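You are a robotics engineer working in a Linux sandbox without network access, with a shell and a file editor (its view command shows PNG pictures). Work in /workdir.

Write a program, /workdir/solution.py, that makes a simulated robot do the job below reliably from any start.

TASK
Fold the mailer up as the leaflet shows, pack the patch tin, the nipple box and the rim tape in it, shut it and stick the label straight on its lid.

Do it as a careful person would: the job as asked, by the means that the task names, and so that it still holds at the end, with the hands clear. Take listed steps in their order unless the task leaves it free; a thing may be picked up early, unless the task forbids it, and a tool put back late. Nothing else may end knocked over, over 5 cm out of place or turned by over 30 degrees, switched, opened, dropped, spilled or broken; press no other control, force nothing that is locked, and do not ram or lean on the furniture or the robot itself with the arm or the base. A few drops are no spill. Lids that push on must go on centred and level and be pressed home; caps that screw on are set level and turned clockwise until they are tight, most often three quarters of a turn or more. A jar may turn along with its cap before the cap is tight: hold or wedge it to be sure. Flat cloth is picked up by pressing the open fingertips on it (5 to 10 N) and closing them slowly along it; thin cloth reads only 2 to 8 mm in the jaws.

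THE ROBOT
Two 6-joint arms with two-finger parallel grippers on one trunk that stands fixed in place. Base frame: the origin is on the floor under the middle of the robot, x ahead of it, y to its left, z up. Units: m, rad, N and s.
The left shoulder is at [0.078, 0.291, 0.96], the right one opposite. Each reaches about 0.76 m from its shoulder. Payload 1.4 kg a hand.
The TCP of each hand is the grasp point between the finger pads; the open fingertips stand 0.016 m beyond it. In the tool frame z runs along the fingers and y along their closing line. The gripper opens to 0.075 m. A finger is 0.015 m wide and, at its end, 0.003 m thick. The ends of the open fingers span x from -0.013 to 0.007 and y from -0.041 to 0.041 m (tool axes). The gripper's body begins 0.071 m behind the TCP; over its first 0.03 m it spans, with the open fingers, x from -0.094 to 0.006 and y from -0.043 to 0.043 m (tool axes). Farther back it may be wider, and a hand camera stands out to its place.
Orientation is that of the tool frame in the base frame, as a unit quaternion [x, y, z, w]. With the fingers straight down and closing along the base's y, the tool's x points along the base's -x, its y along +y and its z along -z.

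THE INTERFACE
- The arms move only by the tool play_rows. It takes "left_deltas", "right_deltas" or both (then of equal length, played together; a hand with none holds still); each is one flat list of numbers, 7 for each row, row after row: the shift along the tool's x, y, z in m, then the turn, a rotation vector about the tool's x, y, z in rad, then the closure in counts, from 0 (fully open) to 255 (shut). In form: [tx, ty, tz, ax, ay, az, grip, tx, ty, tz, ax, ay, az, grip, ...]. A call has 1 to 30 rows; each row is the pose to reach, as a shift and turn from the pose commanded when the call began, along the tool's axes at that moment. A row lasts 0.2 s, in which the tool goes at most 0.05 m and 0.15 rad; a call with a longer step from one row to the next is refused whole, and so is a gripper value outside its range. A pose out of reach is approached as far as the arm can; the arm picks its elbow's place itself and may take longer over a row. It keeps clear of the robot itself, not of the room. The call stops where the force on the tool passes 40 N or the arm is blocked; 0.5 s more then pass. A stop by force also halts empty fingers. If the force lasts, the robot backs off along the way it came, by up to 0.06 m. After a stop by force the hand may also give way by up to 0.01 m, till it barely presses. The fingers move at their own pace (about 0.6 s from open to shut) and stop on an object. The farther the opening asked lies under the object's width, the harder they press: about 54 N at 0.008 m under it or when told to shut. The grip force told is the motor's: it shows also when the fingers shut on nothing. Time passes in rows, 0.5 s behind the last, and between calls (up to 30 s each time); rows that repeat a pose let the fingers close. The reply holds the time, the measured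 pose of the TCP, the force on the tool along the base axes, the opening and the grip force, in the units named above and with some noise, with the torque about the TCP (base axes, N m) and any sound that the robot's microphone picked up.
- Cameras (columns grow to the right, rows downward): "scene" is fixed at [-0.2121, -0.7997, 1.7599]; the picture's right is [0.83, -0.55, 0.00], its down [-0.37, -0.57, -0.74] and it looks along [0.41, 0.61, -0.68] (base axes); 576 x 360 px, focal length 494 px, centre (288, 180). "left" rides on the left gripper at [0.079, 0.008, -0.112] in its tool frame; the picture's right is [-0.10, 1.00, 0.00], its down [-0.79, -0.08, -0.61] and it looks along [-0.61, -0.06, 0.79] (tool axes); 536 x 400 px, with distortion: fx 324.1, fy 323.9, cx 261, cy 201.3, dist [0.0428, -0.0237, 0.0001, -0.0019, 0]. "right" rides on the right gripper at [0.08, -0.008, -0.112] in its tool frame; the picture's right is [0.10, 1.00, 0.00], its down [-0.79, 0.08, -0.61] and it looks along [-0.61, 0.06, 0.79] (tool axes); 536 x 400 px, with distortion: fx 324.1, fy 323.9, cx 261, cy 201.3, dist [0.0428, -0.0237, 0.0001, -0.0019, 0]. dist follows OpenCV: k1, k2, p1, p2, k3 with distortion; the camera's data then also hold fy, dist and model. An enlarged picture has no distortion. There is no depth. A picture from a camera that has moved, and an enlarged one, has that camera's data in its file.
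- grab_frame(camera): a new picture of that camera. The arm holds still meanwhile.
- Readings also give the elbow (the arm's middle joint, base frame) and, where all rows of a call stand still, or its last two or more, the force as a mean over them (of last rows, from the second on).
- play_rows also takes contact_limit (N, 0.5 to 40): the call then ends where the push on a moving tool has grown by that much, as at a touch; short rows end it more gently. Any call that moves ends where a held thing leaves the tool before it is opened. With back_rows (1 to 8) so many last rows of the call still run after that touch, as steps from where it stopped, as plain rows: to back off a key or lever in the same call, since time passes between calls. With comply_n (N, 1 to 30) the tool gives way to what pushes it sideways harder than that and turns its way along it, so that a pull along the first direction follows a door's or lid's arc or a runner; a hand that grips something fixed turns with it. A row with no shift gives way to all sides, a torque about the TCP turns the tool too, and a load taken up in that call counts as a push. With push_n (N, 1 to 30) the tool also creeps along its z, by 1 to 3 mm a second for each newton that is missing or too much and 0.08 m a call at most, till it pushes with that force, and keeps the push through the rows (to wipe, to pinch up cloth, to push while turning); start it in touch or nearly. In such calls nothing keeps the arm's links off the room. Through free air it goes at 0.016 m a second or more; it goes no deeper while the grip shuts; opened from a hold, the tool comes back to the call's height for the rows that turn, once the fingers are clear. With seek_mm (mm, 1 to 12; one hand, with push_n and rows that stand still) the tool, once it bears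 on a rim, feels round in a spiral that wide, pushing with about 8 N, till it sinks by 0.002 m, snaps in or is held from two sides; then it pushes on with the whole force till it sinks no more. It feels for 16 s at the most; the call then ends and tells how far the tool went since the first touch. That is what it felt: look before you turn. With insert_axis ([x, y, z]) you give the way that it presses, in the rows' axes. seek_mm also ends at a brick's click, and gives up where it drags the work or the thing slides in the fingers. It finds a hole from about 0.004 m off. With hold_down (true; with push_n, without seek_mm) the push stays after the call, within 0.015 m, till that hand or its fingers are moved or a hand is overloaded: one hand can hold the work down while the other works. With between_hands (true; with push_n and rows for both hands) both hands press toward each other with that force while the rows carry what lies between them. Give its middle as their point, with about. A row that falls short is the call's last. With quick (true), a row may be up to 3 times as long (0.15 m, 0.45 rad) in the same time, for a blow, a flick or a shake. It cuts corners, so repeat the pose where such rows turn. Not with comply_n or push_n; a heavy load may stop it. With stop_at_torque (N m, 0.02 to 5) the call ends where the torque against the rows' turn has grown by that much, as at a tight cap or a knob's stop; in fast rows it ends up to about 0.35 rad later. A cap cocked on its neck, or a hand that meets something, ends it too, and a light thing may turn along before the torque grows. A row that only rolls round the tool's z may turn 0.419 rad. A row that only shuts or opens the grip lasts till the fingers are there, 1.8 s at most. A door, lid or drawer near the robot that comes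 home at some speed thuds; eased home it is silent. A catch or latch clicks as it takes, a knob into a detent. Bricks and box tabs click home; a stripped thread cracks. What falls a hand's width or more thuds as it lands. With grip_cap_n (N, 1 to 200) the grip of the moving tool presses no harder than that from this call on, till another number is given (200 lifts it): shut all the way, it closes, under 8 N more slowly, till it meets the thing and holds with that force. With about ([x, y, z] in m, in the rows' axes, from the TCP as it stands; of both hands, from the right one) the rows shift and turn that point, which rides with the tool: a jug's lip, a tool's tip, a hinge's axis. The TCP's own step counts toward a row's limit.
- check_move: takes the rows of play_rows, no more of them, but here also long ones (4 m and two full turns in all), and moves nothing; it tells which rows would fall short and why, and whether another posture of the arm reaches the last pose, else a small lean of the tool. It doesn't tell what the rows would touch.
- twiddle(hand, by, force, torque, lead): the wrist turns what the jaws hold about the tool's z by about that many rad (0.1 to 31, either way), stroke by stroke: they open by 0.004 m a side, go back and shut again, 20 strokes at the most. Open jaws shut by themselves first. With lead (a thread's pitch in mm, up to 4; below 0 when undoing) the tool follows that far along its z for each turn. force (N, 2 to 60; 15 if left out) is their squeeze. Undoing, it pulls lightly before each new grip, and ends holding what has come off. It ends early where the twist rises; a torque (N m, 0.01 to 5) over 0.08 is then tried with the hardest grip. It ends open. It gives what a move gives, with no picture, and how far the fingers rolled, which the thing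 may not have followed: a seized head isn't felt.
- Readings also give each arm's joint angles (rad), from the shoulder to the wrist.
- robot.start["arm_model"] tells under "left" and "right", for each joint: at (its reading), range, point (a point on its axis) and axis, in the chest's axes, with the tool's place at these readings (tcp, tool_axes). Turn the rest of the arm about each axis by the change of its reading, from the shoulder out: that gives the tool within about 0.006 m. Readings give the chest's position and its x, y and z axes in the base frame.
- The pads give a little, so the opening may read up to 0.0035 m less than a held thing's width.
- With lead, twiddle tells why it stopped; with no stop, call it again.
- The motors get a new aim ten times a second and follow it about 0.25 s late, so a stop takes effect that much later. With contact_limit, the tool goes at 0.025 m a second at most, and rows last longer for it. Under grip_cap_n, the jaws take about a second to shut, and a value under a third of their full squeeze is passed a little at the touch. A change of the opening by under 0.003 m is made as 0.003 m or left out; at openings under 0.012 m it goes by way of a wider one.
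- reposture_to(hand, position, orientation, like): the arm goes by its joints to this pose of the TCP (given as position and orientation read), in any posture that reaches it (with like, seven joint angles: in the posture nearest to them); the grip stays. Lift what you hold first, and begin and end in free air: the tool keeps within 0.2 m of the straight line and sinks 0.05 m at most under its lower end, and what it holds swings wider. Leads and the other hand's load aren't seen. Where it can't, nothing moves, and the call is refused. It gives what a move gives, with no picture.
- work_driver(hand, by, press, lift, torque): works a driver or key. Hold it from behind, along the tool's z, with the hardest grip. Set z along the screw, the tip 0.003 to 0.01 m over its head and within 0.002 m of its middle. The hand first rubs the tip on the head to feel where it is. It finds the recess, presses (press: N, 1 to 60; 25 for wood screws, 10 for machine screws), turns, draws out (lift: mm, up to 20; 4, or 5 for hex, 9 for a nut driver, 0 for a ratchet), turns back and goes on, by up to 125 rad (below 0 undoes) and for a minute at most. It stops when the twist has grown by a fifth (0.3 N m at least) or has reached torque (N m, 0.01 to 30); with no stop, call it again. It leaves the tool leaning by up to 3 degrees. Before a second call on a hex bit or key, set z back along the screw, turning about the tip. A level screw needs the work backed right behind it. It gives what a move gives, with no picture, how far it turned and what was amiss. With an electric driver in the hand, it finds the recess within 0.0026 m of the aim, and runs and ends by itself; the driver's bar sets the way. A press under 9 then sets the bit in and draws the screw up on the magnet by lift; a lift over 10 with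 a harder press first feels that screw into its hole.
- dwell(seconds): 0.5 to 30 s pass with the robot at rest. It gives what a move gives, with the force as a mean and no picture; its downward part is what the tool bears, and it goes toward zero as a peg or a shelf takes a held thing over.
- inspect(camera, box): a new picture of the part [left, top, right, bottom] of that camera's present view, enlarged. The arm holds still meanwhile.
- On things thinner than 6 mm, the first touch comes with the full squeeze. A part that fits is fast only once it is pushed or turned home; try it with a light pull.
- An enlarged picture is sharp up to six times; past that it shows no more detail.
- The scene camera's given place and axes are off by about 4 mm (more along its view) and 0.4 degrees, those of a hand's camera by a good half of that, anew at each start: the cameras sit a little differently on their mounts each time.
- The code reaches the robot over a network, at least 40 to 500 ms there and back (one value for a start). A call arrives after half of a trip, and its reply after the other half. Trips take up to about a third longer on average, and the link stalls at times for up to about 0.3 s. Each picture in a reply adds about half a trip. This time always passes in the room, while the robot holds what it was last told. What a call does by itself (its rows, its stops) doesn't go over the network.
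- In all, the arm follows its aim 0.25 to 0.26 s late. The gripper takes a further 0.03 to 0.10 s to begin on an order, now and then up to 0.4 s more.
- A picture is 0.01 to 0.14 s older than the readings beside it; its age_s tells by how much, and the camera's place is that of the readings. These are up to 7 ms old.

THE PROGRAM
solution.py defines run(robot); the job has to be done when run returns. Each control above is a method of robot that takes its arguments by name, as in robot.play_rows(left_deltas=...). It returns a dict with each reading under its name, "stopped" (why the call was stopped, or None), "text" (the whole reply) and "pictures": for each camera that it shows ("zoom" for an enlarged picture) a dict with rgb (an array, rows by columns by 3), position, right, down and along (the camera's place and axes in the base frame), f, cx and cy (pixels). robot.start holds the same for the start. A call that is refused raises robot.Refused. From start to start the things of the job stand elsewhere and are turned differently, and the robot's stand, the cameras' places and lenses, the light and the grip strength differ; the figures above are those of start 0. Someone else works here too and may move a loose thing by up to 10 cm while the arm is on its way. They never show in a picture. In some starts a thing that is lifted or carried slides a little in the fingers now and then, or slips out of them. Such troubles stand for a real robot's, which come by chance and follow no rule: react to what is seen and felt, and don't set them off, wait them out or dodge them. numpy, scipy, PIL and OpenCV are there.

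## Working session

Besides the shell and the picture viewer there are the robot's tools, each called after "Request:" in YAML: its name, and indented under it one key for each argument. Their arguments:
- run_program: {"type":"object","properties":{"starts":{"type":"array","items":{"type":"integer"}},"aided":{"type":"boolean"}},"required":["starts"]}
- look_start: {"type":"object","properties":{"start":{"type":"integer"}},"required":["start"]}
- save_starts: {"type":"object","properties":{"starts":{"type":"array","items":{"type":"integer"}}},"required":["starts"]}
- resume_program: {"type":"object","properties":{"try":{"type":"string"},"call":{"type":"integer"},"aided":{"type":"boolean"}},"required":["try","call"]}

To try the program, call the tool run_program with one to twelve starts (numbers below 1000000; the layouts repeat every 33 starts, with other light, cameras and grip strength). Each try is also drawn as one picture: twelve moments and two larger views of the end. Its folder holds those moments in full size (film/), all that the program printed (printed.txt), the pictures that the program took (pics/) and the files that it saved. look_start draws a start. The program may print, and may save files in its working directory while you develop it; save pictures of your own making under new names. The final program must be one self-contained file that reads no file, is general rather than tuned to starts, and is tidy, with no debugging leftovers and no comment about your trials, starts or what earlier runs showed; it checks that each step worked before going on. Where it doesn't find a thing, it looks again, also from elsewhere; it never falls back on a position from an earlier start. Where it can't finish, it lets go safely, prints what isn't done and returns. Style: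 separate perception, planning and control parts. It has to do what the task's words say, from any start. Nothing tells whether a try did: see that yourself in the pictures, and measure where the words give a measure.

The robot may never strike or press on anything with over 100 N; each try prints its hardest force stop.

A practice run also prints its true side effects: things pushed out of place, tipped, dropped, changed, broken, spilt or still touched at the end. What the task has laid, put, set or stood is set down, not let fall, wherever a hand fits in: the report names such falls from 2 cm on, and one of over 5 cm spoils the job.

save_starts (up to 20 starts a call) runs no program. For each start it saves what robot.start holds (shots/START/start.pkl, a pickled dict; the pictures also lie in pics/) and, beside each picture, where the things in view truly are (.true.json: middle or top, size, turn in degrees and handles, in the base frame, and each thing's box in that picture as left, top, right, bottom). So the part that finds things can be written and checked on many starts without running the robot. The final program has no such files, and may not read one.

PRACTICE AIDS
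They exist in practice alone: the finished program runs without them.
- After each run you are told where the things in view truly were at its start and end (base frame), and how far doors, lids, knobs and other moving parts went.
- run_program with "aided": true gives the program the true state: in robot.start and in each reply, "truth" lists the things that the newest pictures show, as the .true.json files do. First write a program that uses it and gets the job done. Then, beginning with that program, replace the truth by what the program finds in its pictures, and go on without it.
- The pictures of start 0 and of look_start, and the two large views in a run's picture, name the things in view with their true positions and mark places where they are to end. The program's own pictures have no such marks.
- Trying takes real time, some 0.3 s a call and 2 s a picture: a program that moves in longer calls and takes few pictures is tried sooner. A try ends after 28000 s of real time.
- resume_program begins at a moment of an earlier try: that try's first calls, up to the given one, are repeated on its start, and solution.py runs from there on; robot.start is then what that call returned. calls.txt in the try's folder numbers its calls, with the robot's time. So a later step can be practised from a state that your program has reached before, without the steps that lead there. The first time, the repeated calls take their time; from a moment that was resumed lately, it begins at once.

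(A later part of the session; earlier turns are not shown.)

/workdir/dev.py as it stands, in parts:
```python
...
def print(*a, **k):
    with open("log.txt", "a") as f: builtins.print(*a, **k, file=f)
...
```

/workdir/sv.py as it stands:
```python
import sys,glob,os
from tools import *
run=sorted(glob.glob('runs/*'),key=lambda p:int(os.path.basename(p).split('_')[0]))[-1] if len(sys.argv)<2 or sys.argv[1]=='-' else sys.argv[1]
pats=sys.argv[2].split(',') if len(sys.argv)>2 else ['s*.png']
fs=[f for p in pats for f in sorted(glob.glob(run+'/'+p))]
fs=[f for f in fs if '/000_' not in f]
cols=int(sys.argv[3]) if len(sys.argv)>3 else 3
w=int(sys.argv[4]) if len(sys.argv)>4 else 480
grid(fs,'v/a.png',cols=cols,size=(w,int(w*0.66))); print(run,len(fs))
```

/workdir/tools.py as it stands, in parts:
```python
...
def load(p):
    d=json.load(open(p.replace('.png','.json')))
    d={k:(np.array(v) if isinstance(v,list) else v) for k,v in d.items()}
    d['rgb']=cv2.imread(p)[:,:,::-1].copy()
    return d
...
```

View /workdir/runs/055_start15/film.png

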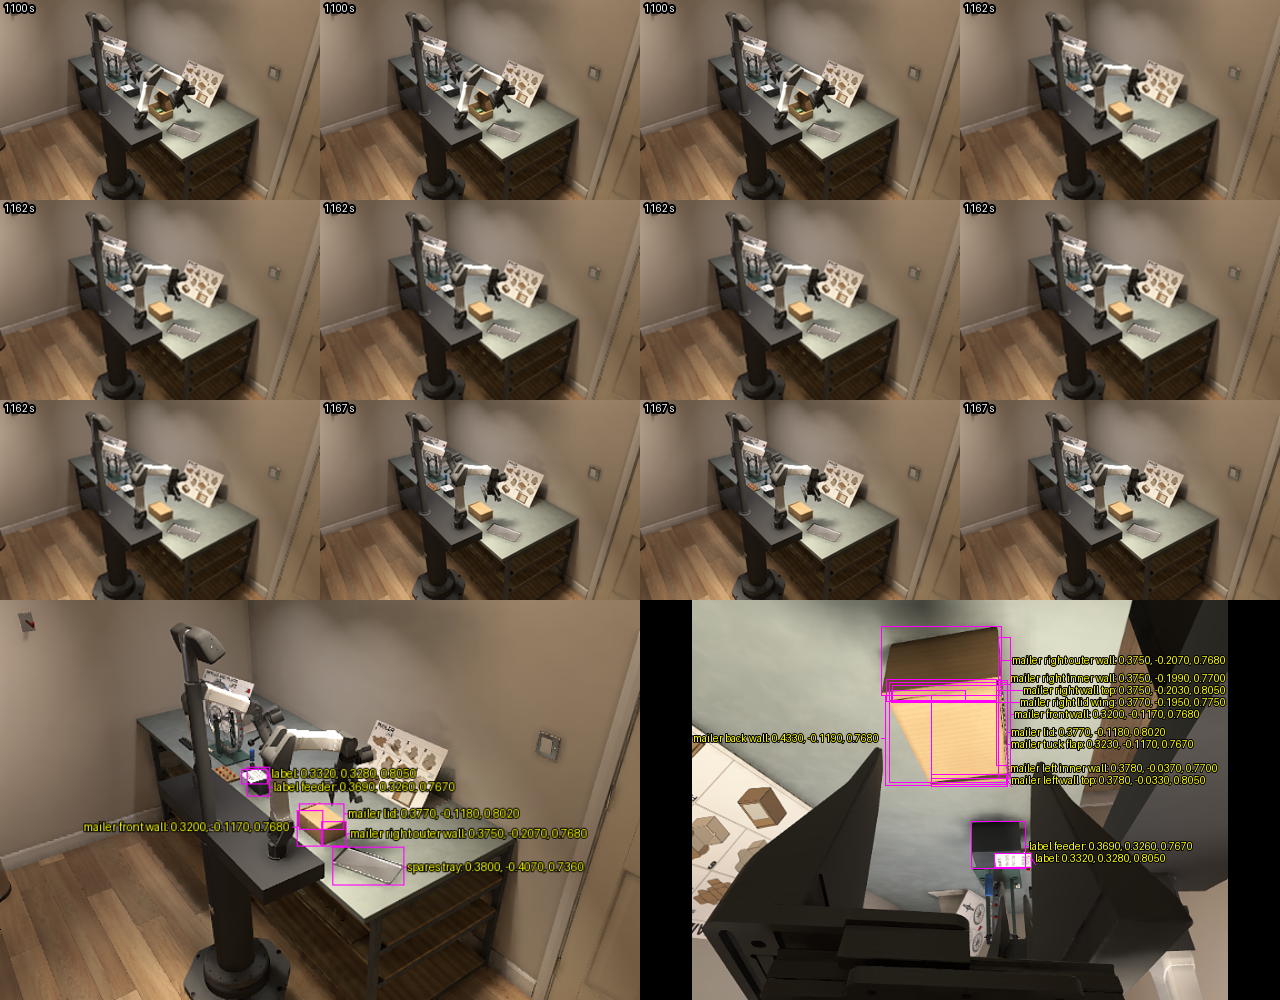

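```bash
cd /workdir && cat runs/055_start15/log.txt | cut -c1-260 | head -80
```

```text
from /workdir/runs/051_start15/flap.pkl
tuck right lid [0.0, 11, -0.437] room 13 
  [571] over r tip [  0.   50.5 204.3] aim-at [ 0.1  1.  -1.1] F [ 1.1 -0.3  1.7] w 59.7 sq 0
  [572] over: true back=90 flap=61 wR=89 oR=90 tR=79 iR=101 beL=90 wL=90 tL=79 iL=101 at 379.9,-116.2,-0.6 
  [573] over r tip [ -0.1  25.8 187.4] aim-at [ 0.2 -1.4 -0.9] F [-0.3  3.9  2.8] w 59.7 sq 0
  [574] over: true front=90 back=91 lid=10 flap=75 wR=89 oR=90 tR=79 iR=101 wL=90 tL=79 iL=101 at 379.9,-116.3,-0.6 
  [575] over r tip [ -0.    9.2 167.1] aim-at [ 0.2 -0.3 -1.3] F [-0.3  3.   1.9] w 56.6 sq 0
  [576] over: true front=90 back=91 lid=18 flap=90 wR=89 oR=90 tR=79 iR=101 wL=90 tL=79 iL=101 at 379.9,-116.3,-0.6 
  [580] pinch r tip [ -0.1   0.9 146.1] aim-at [-0.7  7.6 -0. ] F [2.2 0.4 2.2] w 53.8 sq 0
  [581] pinch: true front=90 back=91 lid=27 flap=102 wR=89 oR=90 tR=79 iR=101 wL=90 tL=79 iL=101 at 380.2,-115.8,-0.6 
  [585] pinch r tip [ -0.6   3.  128.6] aim-at [ 4.1 -3.3 -2.8] F [ 1.1 -2.4  3.7] w 46.4 sq 2
  [586] pinch: true front=90 back=91 lid=29 flap=123 wR=89 oR=90 tR=79 iR=101 wL=90 tL=79 iL=101 at 380.9,-115.7,-0.7 
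  [589] pinch r tip [  0.2 -11.5 111.4] aim-at [ 5.5 -6.6 -3.7] F [-0.3  0.8  1. ] w 46.4 sq 2
  [590] pinch: true front=90 back=91 lid=46 flap=124 wR=89 oR=90 tR=79 iR=101 wL=90 tL=79 iL=101 at 379.9,-117.1,-0.7 
  [592] pinch r tip [  0.2 -21.3  91.4] aim-at [ 5.5 -5.9 -6.2] F [ 0.6 -0.8  4.3] w 46.4 sq 3
  [593] pinch: true front=90 back=91 lid=62 flap=122 feR=90 wR=89 tR=79 iR=101 wL=90 tL=79 iL=101 at 379.8,-117.2,-0.7 
  [594] shut r tip [  1.2 -24.7  93.1] aim-at [ 4.5 -8.  -5.3] F [ 0.9 -0.3  2.4] w 53.8 sq 1
  [595] shut: true front=90 back=91 lid=64 flap=107 feR=90 wR=89 tR=79 iR=101 wL=90 tL=79 iL=101 at 381.0,-117.4,-0.7 
  [597] shut r tip [  0.8 -34.2  92.5] aim-at [  3.6 -10.8  -3.1] F [-1.3  2.3  0.4] w 68.6 sq 1
  [598] shut: true front=90 back=91 lid=68 flap=105 wR=89 tR=79 iR=101 feL=90 wL=90 tL=79 iL=101 at 378.6,-118.0,-1.0 
  [602] shut r tip [  1.5 -41.4  85.6] aim-at [ 0.  -2.3 -0.5] F [ 0.8 -2.2  0.6] w 68.6 sq 0
  [603] shut: true front=90 lid=80 flap=98 feR=90 wR=89 tR=79 iR=101 feL=90 wL=90 tL=79 iL=101 at 376.5,-118.1,-1.1 
  [607] shut r tip [  0.1 -39.8  75.2] aim-at [-1.   1.4  0.7] F [ 0.2 -0.6 -0.5] w 68.6 sq 0
  [608] shut: true front=89 lid=91 flap=88 feR=90 wR=89 tR=79 iR=101 feL=90 wL=90 tL=79 iL=101 at 376.4,-118.0,-1.0 
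  [609] press r tip [  1.9 -40.5  73. ] aim-at [ 4.4 -3.8 -3.5] F [ 0.1 -0.7  5.2] w 68.6 sq 0
  [610] press: true front=89 lid=91 flap=88 feR=90 wR=89 tR=79 iR=101 feL=90 wL=90 tL=79 iL=101 at 376.4,-118.0,-1.0 
  [611] press r tip [  3.  -41.4  71.4] aim-at [ 9.5 -7.7 -7.4] F [ 1.8 -3.8 11.9] w 68.3 sq 0
  [612] press: true front=89 lid=91 flap=88 feR=90 wR=89 tR=79 iR=101 feL=90 wL=90 tL=79 iL=101 at 376.4,-118.0,-1.0 
  [613] press r tip [  3.5 -42.8  69.4] aim-at [ 18.5 -13.6 -13.3] F [ 2.9 -0.8 20.2] w 68.3 sq 0
  [614] press: true front=89 lid=92 flap=88 feR=90 wR=89 tR=79 iR=101 feL=90 wL=90 tL=79 iL=101 at 376.4,-118.0,-1.0 
[620] t=1162 s15: at 378.2,-117.8,-1.6 front=88 back=90 lid=105 flap=90 feR=90 beR=90 wR=90 oR=90 tR=79 iR=100 feL=90 beL=90 wL=90 oL=89 tL=74 iL=100 0.59 WRONG tL=79 lid=92
SAVED tucked after call 621 t=1162
```

Request:
resume_program:
  try: "039_start23"
  call: 40
  aided: true

```text
start 23: the program ran to its end; ended at 95 s after 31 calls; force stops 0; side effects: post label is still touched; picture: runs/056_start23/film.png
truly, at the start (base frame, m): mailer middle [0.489, -0.052, 0.731], turned -136.0 degrees; patch tin middle [0.436, -0.384, 0.742], turned 79.0 degrees; mailer inside top [0.491, -0.055, 0.733], turned -136.0 degrees; nipple box middle [0.506, -0.402, 0.742], turned 70.0 degrees; rim tape middle [0.576, -0.425, 0.742], turned 75.0 degrees; label middle [0.48, 0.232, 0.805], turned -82.0 degrees; blue nipple driver middle [0.512, 0.44, 0.796], turned -90.0 degrees; rim plug middle [0.367, 0.426, 0.752], turned -90.0 degrees; rim plug middle [0.403, 0.426, 0.752], turned -90.0 degrees; rim plug middle [0.367, 0.462, 0.752], turned -90.0 degrees; rim plug middle [0.403, 0.462, 0.752], turned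 -90.0 degrees; rim plug middle [0.367, 0.498, 0.752], turned -90.0 degrees; rim plug middle [0.403, 0.498, 0.752], turned -90.0 degrees; plug rack middle [0.385, 0.48, 0.741], turned -90.0 degrees; rim plug middle [0.367, 0.534, 0.752], turned -90.0 degrees; rim plug middle [0.403, 0.534, 0.752], turned -90.0 degrees
truly, at the end (base frame, m): mailer middle [0.489, -0.052, 0.731], turned -136.0 degrees; patch tin middle [0.436, -0.384, 0.742], turned 79.0 degrees; mailer inside top [0.491, -0.055, 0.733], turned -136.0 degrees; nipple box middle [0.506, -0.402, 0.742], turned 70.0 degrees; rim tape middle [0.576, -0.425, 0.742], turned 75.0 degrees; label middle [0.452, 0.22, 0.805], turned -79.0 degrees; rim plug middle [0.367, 0.426, 0.752], turned -90.0 degrees; label feeder middle [0.488, 0.227, 0.767], turned -79.0 degrees; rim plug middle [0.403, 0.426, 0.752], turned -90.0 degrees; plug rack middle [0.385, 0.48, 0.741], turned -90.0 degrees; blue nipple driver middle [0.512, 0.44, 0.796], turned -90.0 degrees; mailer left front ear middle [0.505, 0.09, 0.731], turned to -0.0 degrees (shut 90.0, open 0.0); driver holder middle [0.51, 0.44, 0.753], turned -90.0 degrees; mailer front wall middle [0.425, 0.015, 0.731], turned to 0.0 degrees (shut 90.0, open 0.0); mailer left outer wall middle [0.579, 0.034, 0.731], turned to -0.0 degrees (shut 90.0, open 0.0); mailer left wall top middle [0.608, 0.061, 0.731], turned to 0.0 degrees (shut 90.0, open 0.0)
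truly, parts that move: mailer front wall turns from 90 (shut) to 0 (open) degrees: 0 at the start, 0 to 0 on the way, 0 at the end; mailer right front ear turns from 90 (shut) to 0 (open) degrees: -0 at the start, -0 to -0 on the way, -0 at the end; mailer right outer wall turns from 90 (shut) to 0 (open) degrees: -0 at the start, -0 to -0 on the way, -0 at the end; mailer left front ear turns from 90 (shut) to 0 (open) degrees: -0 at the start, -0 to -0 on the way, -0 at the end; mailer right wall top turns from 90 (shut) to 0 (open) degrees: 0 at the start, 0 to 0 on the way, 0 at the end; mailer back wall turns from 90 (shut) to 0 (open) degrees: -0 at the start, -0 to -0 on the way, -0 at the end; mailer left outer wall turns from 90 (shut) to 0 (open) degrees: -0 at the start, -0 to -0 on the way, -0 at the end; mailer right inner wall turns from 90 (shut) to 0 (open) degrees: 0 at the start, 0 to 0 on the way, 0 at the end
FAILED Stopped('out of reach')
real 31 s, cpu 3 s
```

```bash
cd /workdir && cat runs/056_start23/log.txt | cut -c1-260 | head -60; ls runs/056_start23; python3 sv.py runs/056_start23 's*.png' 4 400
```

```text
from /workdir/runs/039_start23/cal.pkl
right None [0.0, 0.0, -13, 0.703] room 11
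  [46] over r tip [ -0.4 -11.1   0.3] aim-at [ 0.7  1.7 -0.3] F [ 0.7 -1.1  0.5] w 36.0 sq 0
    over [([0.48, 0.232, 0.805], [0.1, 0.092, 0.0], -82.0, 0, [0.804, 0.806])]
    over [([0.48, 0.232, 0.805], [0.1, 0.092, 0.0], -82.0, 0, [0.804, 0.806])]
  [50] shut r tip [ -0.1 -13.3  -3.6] aim-at [0.1 2.4 3.6] F [-0.6  1.7  0.3] w 0.0 sq 50
    shut [([0.48, 0.232, 0.805], [0.1, 0.092, 0.0], -82.0, 0, [0.804, 0.806])]
    shut [([0.48, 0.232, 0.805], [0.1, 0.092, 0.0], -82.0, 0, [0.804, 0.806])]
  [53] pull4 r tip [ -0.9 -14.8  -3.5] aim-at [ 0.9 -0.1  3.5] F [-5.9 10.2  0.2] w 0.0 sq 50
    pull4 [([0.48, 0.232, 0.805], [0.1, 0.092, 0.0], -82.0, 0, [0.804, 0.806])]
    pull4 [([0.48, 0.232, 0.805], [0.1, 0.092, 0.0], -82.0, 0, [0.804, 0.806])]
  [56] pull8 r tip [ -0.4 -16.9  -3.3] aim-at [ 0.4 -2.   3.3] F [-7.5 13.5  0.9] w 0.0 sq 50
    pull8 [([0.478, 0.231, 0.805], [0.1, 0.092, 0.0], -81.0, 0, [0.804, 0.806])]
    pull8 [([0.478, 0.231, 0.805], [0.1, 0.092, 0.0], -81.0, 0, [0.804, 0.806])]
  [59] pull12 r tip [  0.8 -19.5  -3.7] aim-at [-0.8 -3.4  3.7] F [-6.4 13.9  0.6] w 0.0 sq 51
    pull12 [([0.476, 0.23, 0.805], [0.1, 0.092, 0.0], -80.0, 0, [0.804, 0.806])]
    pull12 [([0.476, 0.23, 0.805], [0.1, 0.092, 0.0], -80.0, 0, [0.804, 0.806])]
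  [62] pull18 r tip [  2.7 -25.1  -3.6] aim-at [-2.7 -3.8  3.7] F [-2.5 11.  -0.3] w 0.0 sq 50
    pull18 [([0.471, 0.228, 0.805], [0.1, 0.092, 0.0], -79.0, 0, [0.804, 0.806])]
    pull18 [([0.471, 0.228, 0.805], [0.1, 0.092, 0.0], -79.0, 0, [0.804, 0.806])]
  [65] pull25 r tip [  3.8 -30.3  -3.4] aim-at [-3.8 -5.6  3.4] F [-5.2 13.5 -0.5] w 0.0 sq 50
    pull25 [([0.466, 0.226, 0.805], [0.1, 0.092, 0.0], -79.0, 0, [0.804, 0.806])]
    pull25 [([0.466, 0.226, 0.805], [0.1, 0.092, 0.0], -79.0, 0, [0.804, 0.806])]
  [68] pull35 r tip [  6.5 -40.4  -3.2] aim-at [-6.5 -5.5  3.3] F [-2.6 10.5  0.7] w 0.0 sq 49
    pull35 [([0.457, 0.222, 0.805], [0.1, 0.092, 0.0], -79.0, 0, [0.804, 0.806])]
    pull35 [([0.457, 0.222, 0.805], [0.1, 0.092, 0.0], -79.0, 0, [0.804, 0.806])]
  [71] TEXT right hand out of reach, approached as far as the arm can: row 3 (row 3: the arm would meet the robot's body; short by 0.006 m and 0.0 rad)
Traceback (most recent call last):
  File "solution.py", line 2089, in run
    try: f(robot)
         ~^^^^^^^
  File "solution.py", line 2145, in run
    rig.move(A, pose(k * place(pose(R=lip[:3, :3]), [0, -0.001, 0.0])) @ s["there"][0], speed=0.02); both("pull%d" % k)
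    ~~~~~~~~^^^^^^^^^^^^^^^^^^^^^^^^^^^^^^^^^^^^^^^^^^^^^^^^^^^^^^^^^^^^^^^^^^^^^^^^^^^^^^^^^^^^^^^
  File "solution.py", line 669, in move
    return self.play({arm: rows}, None if opening is None else {arm: opening}, **options)
           ~~~~~~~~~^^^^^^^^^^^^^^^^^^^^^^^^^^^^^^^^^^^^^^^^^^^^^^^^^^^^^^^^^^^^^^^^^^^^^
  File "solution.py", line 654, in play
    raise Stopped(stopped)
<run_path>.Stopped: out of reach

calls.txt
film
film.png
log.txt
pics
printed.txt
s01_over.png
s02_over.png
s03_shut.png
s04_shut.png
s05_pull4.png
s06_pull4.png
s07_pull8.png
s08_pull8.png
s09_pull12.png
s10_pull12.png
s11_pull18.png
s12_pull18.png
s13_pull25.png
s14_pull25.png
s15_pull35.png
s16_pull35.png
solution.py
runs/056_start23 16
```

View /workdir/v/a.png

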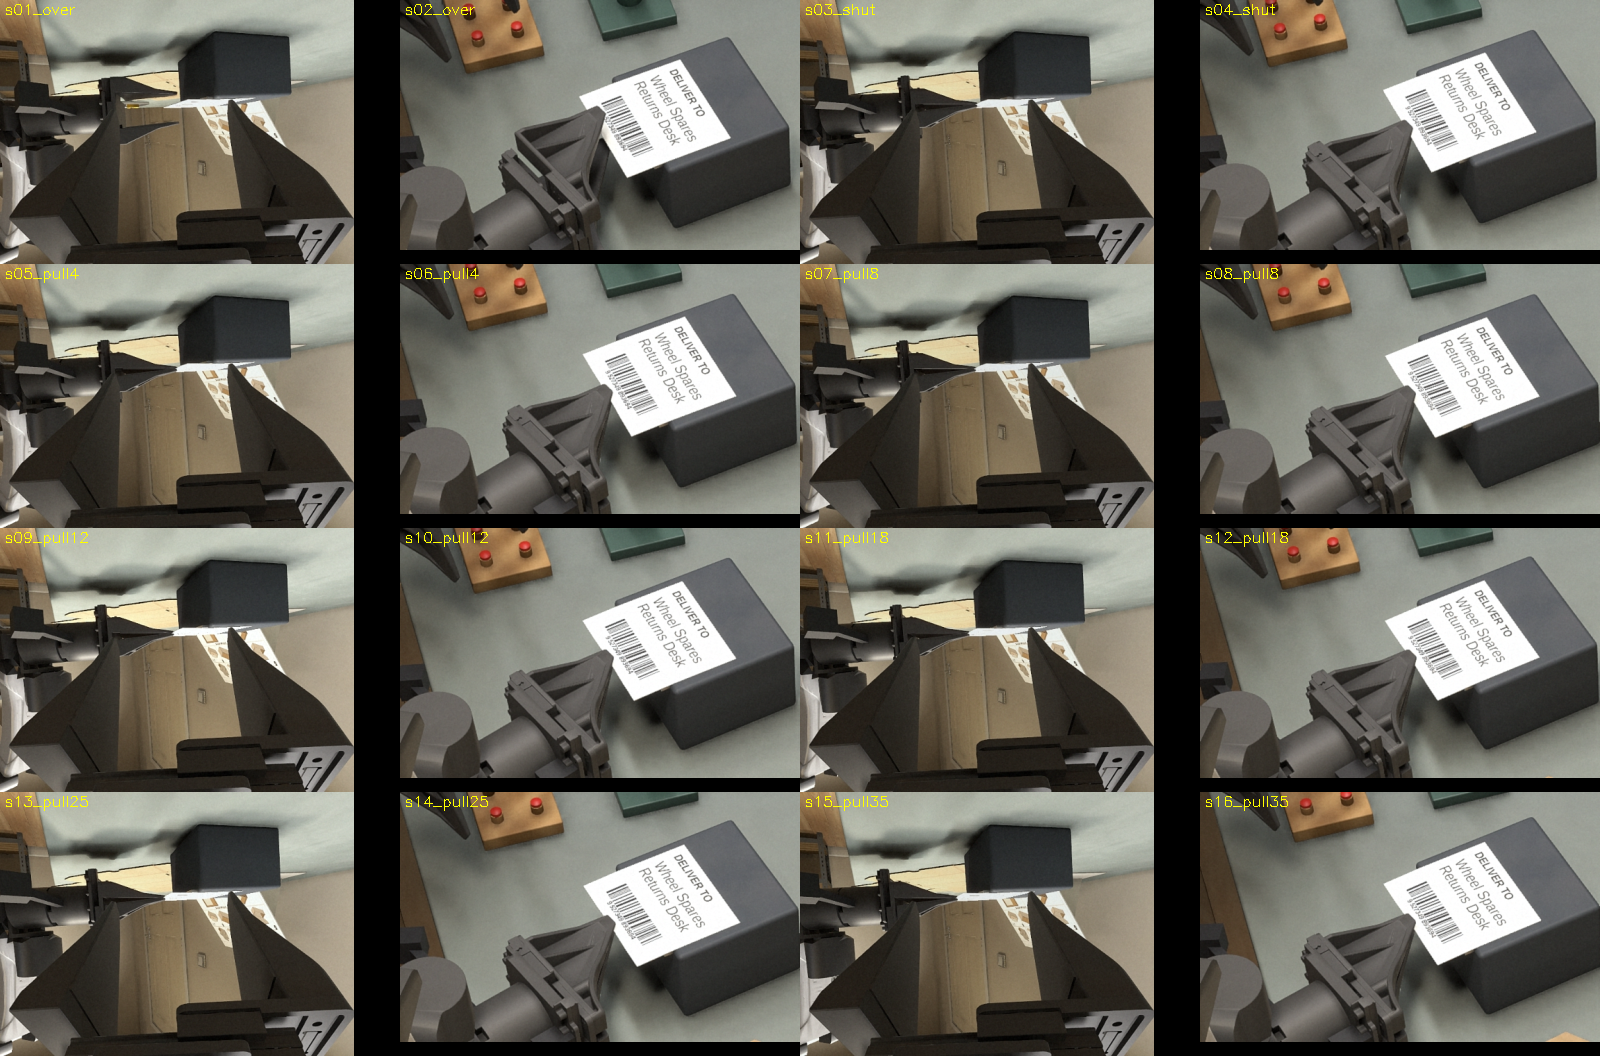

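```bash
cd /workdir && ls -d runs/05*; for r in runs/052* runs/053*; do echo == $r; ls $r | tr '\n' ' '; echo; cat $r/log.txt | cut -c1-220 | head -50; done
```

```text
runs/050_start15
runs/051_start15
runs/052_start15
runs/053_start15
runs/054_start15
runs/055_start15
runs/056_start23
== runs/052_start15
calls.txt film film.png log.txt pics printed.txt solution.py 
from /workdir/runs/039_start15/cal.pkl
left None [45, -0.0, 6, -0.84] room 8
  [41] TEXT right hand out of reach, approached as far as the arm can: row 21 (row 21: the arm would meet the other arm; short by 0.009 m and 0.0 rad)
Traceback (most recent call last):
  File "solution.py", line 2089, in run
    try: f(robot)
         ~^^^^^^^
  File "solution.py", line 2138, in run
    b.go(R, T[ok][np.argmax(sight[ok] @ [0, 1, 0.3])], OPEN)
    ~~~~^^^^^^^^^^^^^^^^^^^^^^^^^^^^^^^^^^^^^^^^^^^^^^^^^^^^
  File "solution.py", line 1652, in go
    self.rig.swing(arm, legs, opening)
    ~~~~~~~~~~~~~~^^^^^^^^^^^^^^^^^^^^
  File "solution.py", line 687, in swing
    self.play({arm: rows[1:]}, {arm: openings})
    ~~~~~~~~~^^^^^^^^^^^^^^^^^^^^^^^^^^^^^^^^^^
  File "solution.py", line 654, in play
    raise Stopped(stopped)
<run_path>.Stopped: out of reach

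== runs/053_start15
calls.txt film film.png log.txt peeled.pkl pics printed.txt s01_in.png s02_in.png s03_in.png s04_over.png s05_over.png s06_shut.png s07_shut.png s08_up1.png s09_up1.png s10_up2.png s11_up2.png s12_up3.png s13_up3.png s14_up4.png s15_up4.png s16_up5.png s17_up5.png s18_up.png solution.py 
from /workdir/runs/039_start15/cal.pkl
left None [45, -0.0, 6, -0.84] room 8
  [42] in l tip [-290.5 -285.1   93.8] aim-at [-0.6  0.2 -0.3] F [0.5 1.2 1.6] w 35.9 sq 0
    in [([0.332, 0.328, 0.805], [0.1, 0.092, 0.0], -93.0, 0, [0.804, 0.806])]
    in [([0.332, 0.328, 0.805], [0.1, 0.092, 0.0], -93.0, 0, [0.804, 0.806])]
    in [([0.332, 0.328, 0.805], [0.1, 0.092, 0.0], -93.0, 0, [0.804, 0.806])]
  [46] over l tip [-296.4 -261.2   69.2] aim-at [-0.6  0.5 -0.4] F [ 0.4 -1.5  1.5] w 35.9 sq 0
    over [([0.332, 0.328, 0.805], [0.1, 0.092, 0.0], -93.0, 0, [0.804, 0.806])]
    over [([0.332, 0.328, 0.805], [0.1, 0.092, 0.0], -93.0, 0, [0.804, 0.806])]
  [50] shut l tip [-295.4 -262.4   78.3] aim-at [-2.3  3.6  2.6] F [  1.1 -13.5   9. ] w 6.2 sq 22
    shut [([0.332, 0.328, 0.809], [0.1, 0.092, 0.0], -93.0, 0, [0.804, 0.814])]
    shut [([0.332, 0.328, 0.809], [0.1, 0.092, 0.0], -93.0, 0, [0.804, 0.814])]
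  [53] up1 l tip [-297.9 -259.3   91.5] aim-at [-2.1  6.   7.4] F [ -1.3   5.1 -12. ] w 0.4 sq 37
    up1 [([0.33, 0.328, 0.816], [0.1, 0.092, 0.0], -92.0, 0, [0.804, 0.829])]
    up1 [([0.33, 0.328, 0.816], [0.1, 0.092, 0.0], -92.0, 0, [0.804, 0.829])]
  [56] up2 l tip [-296.5 -263.1   99.7] aim-at [-5.8 15.4 17.2] F [ -2.4   3.4 -15.2] w 0.4 sq 37
    up2 [([0.324, 0.329, 0.822], [0.1, 0.092, 0.0], -92.0, 3, [0.808, 0.837])]
    up2 [([0.323, 0.329, 0.822], [0.1, 0.092, 0.0], -92.0, 3, [0.808, 0.836])]
  [59] up3 l tip [-298.5 -259.2  115.7] aim-at [-6.1 17.1 19.2] F [  0.7   1.4 -15.5] w 0.4 sq 36
    up3 [([0.327, 0.33, 0.833], [0.1, 0.092, 0.0], -91.0, 12, [0.814, 0.852])]
    up3 [([0.327, 0.33, 0.833], [0.1, 0.092, 0.0], -91.0, 12, [0.814, 0.852])]
  [62] up4 l tip [-301.8 -256.2  130.6] aim-at [-5.1 19.6 22.2] F [ -2.2   2.5 -15.8] w 0.4 sq 37
    up4 [([0.331, 0.332, 0.842], [0.1, 0.092, 0.0], -91.0, 22, [0.818, 0.866])]
    up4 [([0.331, 0.332, 0.842], [0.1, 0.092, 0.0], -91.0, 22, [0.818, 0.866])]
  [65] up5 l tip [-303.4 -254.   143.7] aim-at [-5.7 23.  27.1] F [ -0.4   1.5 -17.8] w 0.4 sq 37
    up5 [([0.331, 0.334, 0.85], [0.1, 0.092, 0.0], -90.0, 33, [0.82, 0.879])]
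    up5 [([0.331, 0.334, 0.85], [0.1, 0.092, 0.0], -90.0, 33, [0.82, 0.879])]
    up [([0.331, 0.334, 0.85], [0.1, 0.092, 0.0], -90.0, 33, [0.82, 0.879])]
SAVED peeled after call 69 t=92
```

```bash
cd /workdir && python3 sv.py runs/053_start15 's06*.png,s07*,s08*,s09*,s10*,s11*,s14*,s15*,s18*' 3 536; cat shots/23/pics/000_left.true.json | python3 -c "
import json,sys
d=json.load(sys.stdin)
for t in (d if isinstance(d,list) else d.get('things',d)):
    if 'label' in t['name']: print(t)"
```

```text
runs/053_start15 9
{'name': 'label', 'centre': [0.48, 0.232, 0.805], 'size': [0.1, 0.092, 0.0], 'yaw': -82.0, 'tilt': 0, 'foot_top_z': [0.804, 0.806], 'box': [-19, 135, 116, 233]}
```

View /workdir/v/a.png

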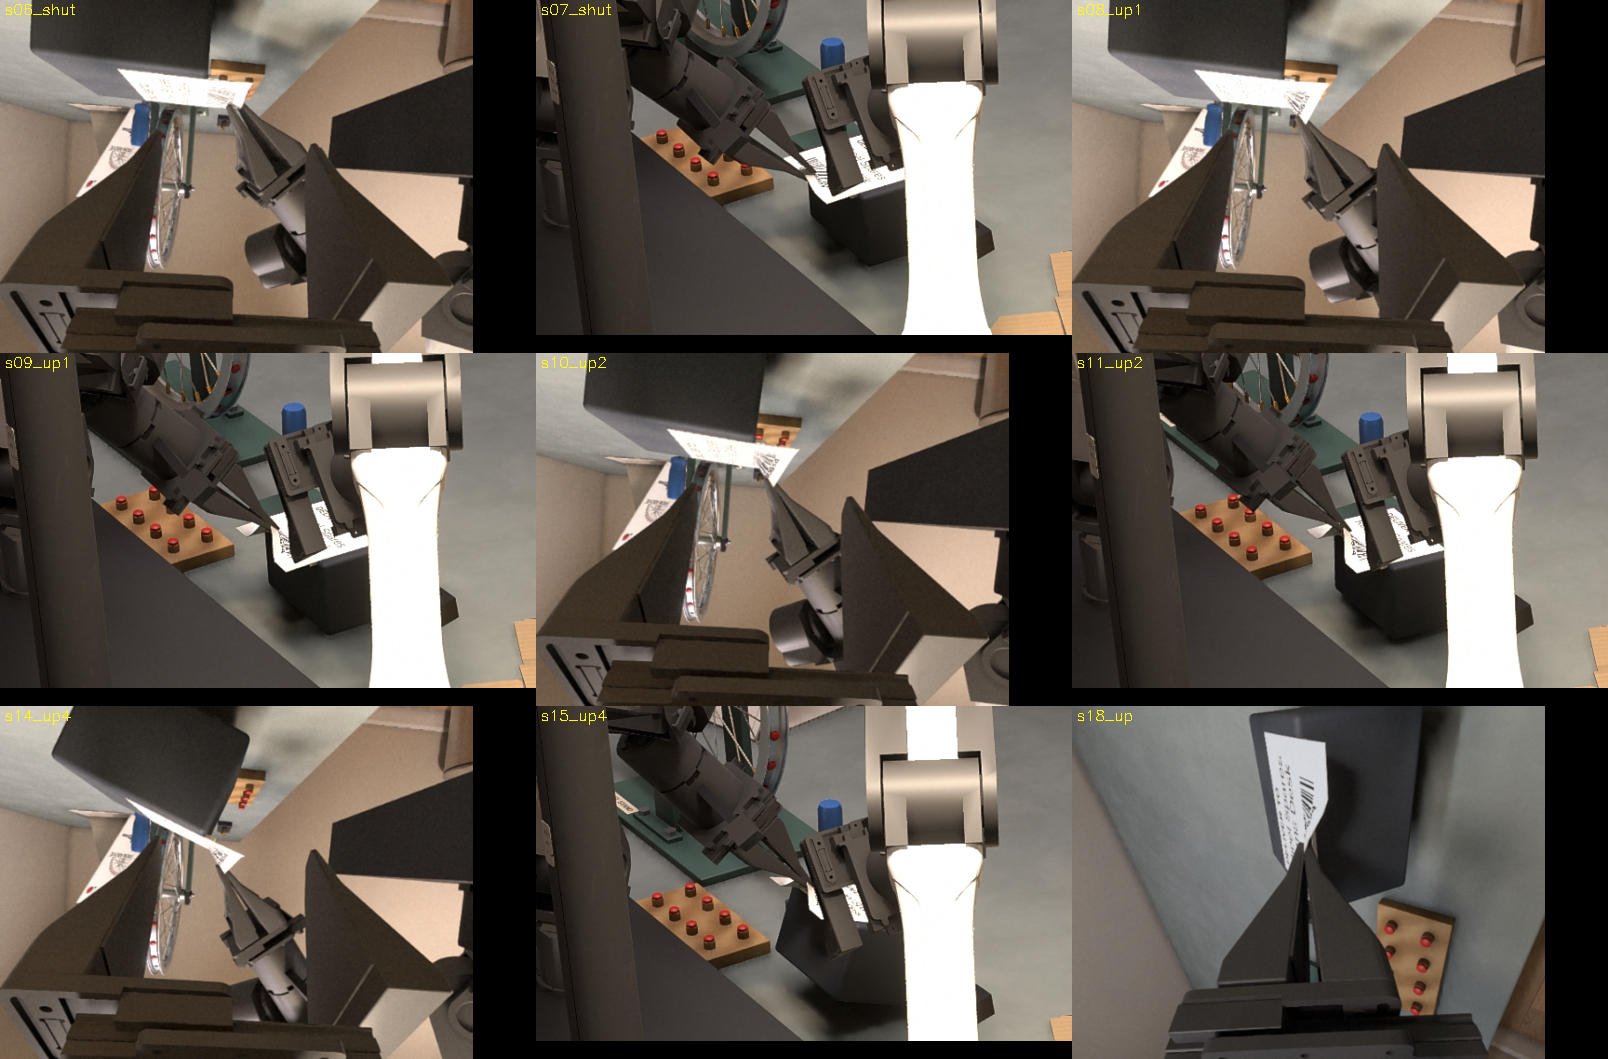

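```bash
cd /workdir && python3 -c "
import cv2,numpy as np
r='runs/053_start15/'
out=[]
for n,box in (('s04_over',(110,40,330,190)),('s06_shut',(110,40,330,190)),('s08_up1',(110,40,330,190)),('s10_up2',(110,40,330,190)),('s12_up3',(110,60,330,210)),('s16_up5',(110,90,330,240))):
    im=cv2.imread(r+n+'.png'); c=im[box[1]:box[3],box[0]:box[2]]; out.append(cv2.resize(c,None,fx=2.6,fy=2.6,interpolation=cv2.INTER_CUBIC))
a=np.vstack([np.hstack(out[:3]),np.hstack(out[3:])])
cv2.imwrite('v/a.png',a)
im=cv2.imread(r+'s18_up.png'); print(im.shape)
cv2.imwrite('v/b.png',cv2.resize(im[10:230,160:400],None,fx=4,fy=4,interpolation=cv2.INTER_CUBIC))
"
```

```text
(400, 536, 3)
```

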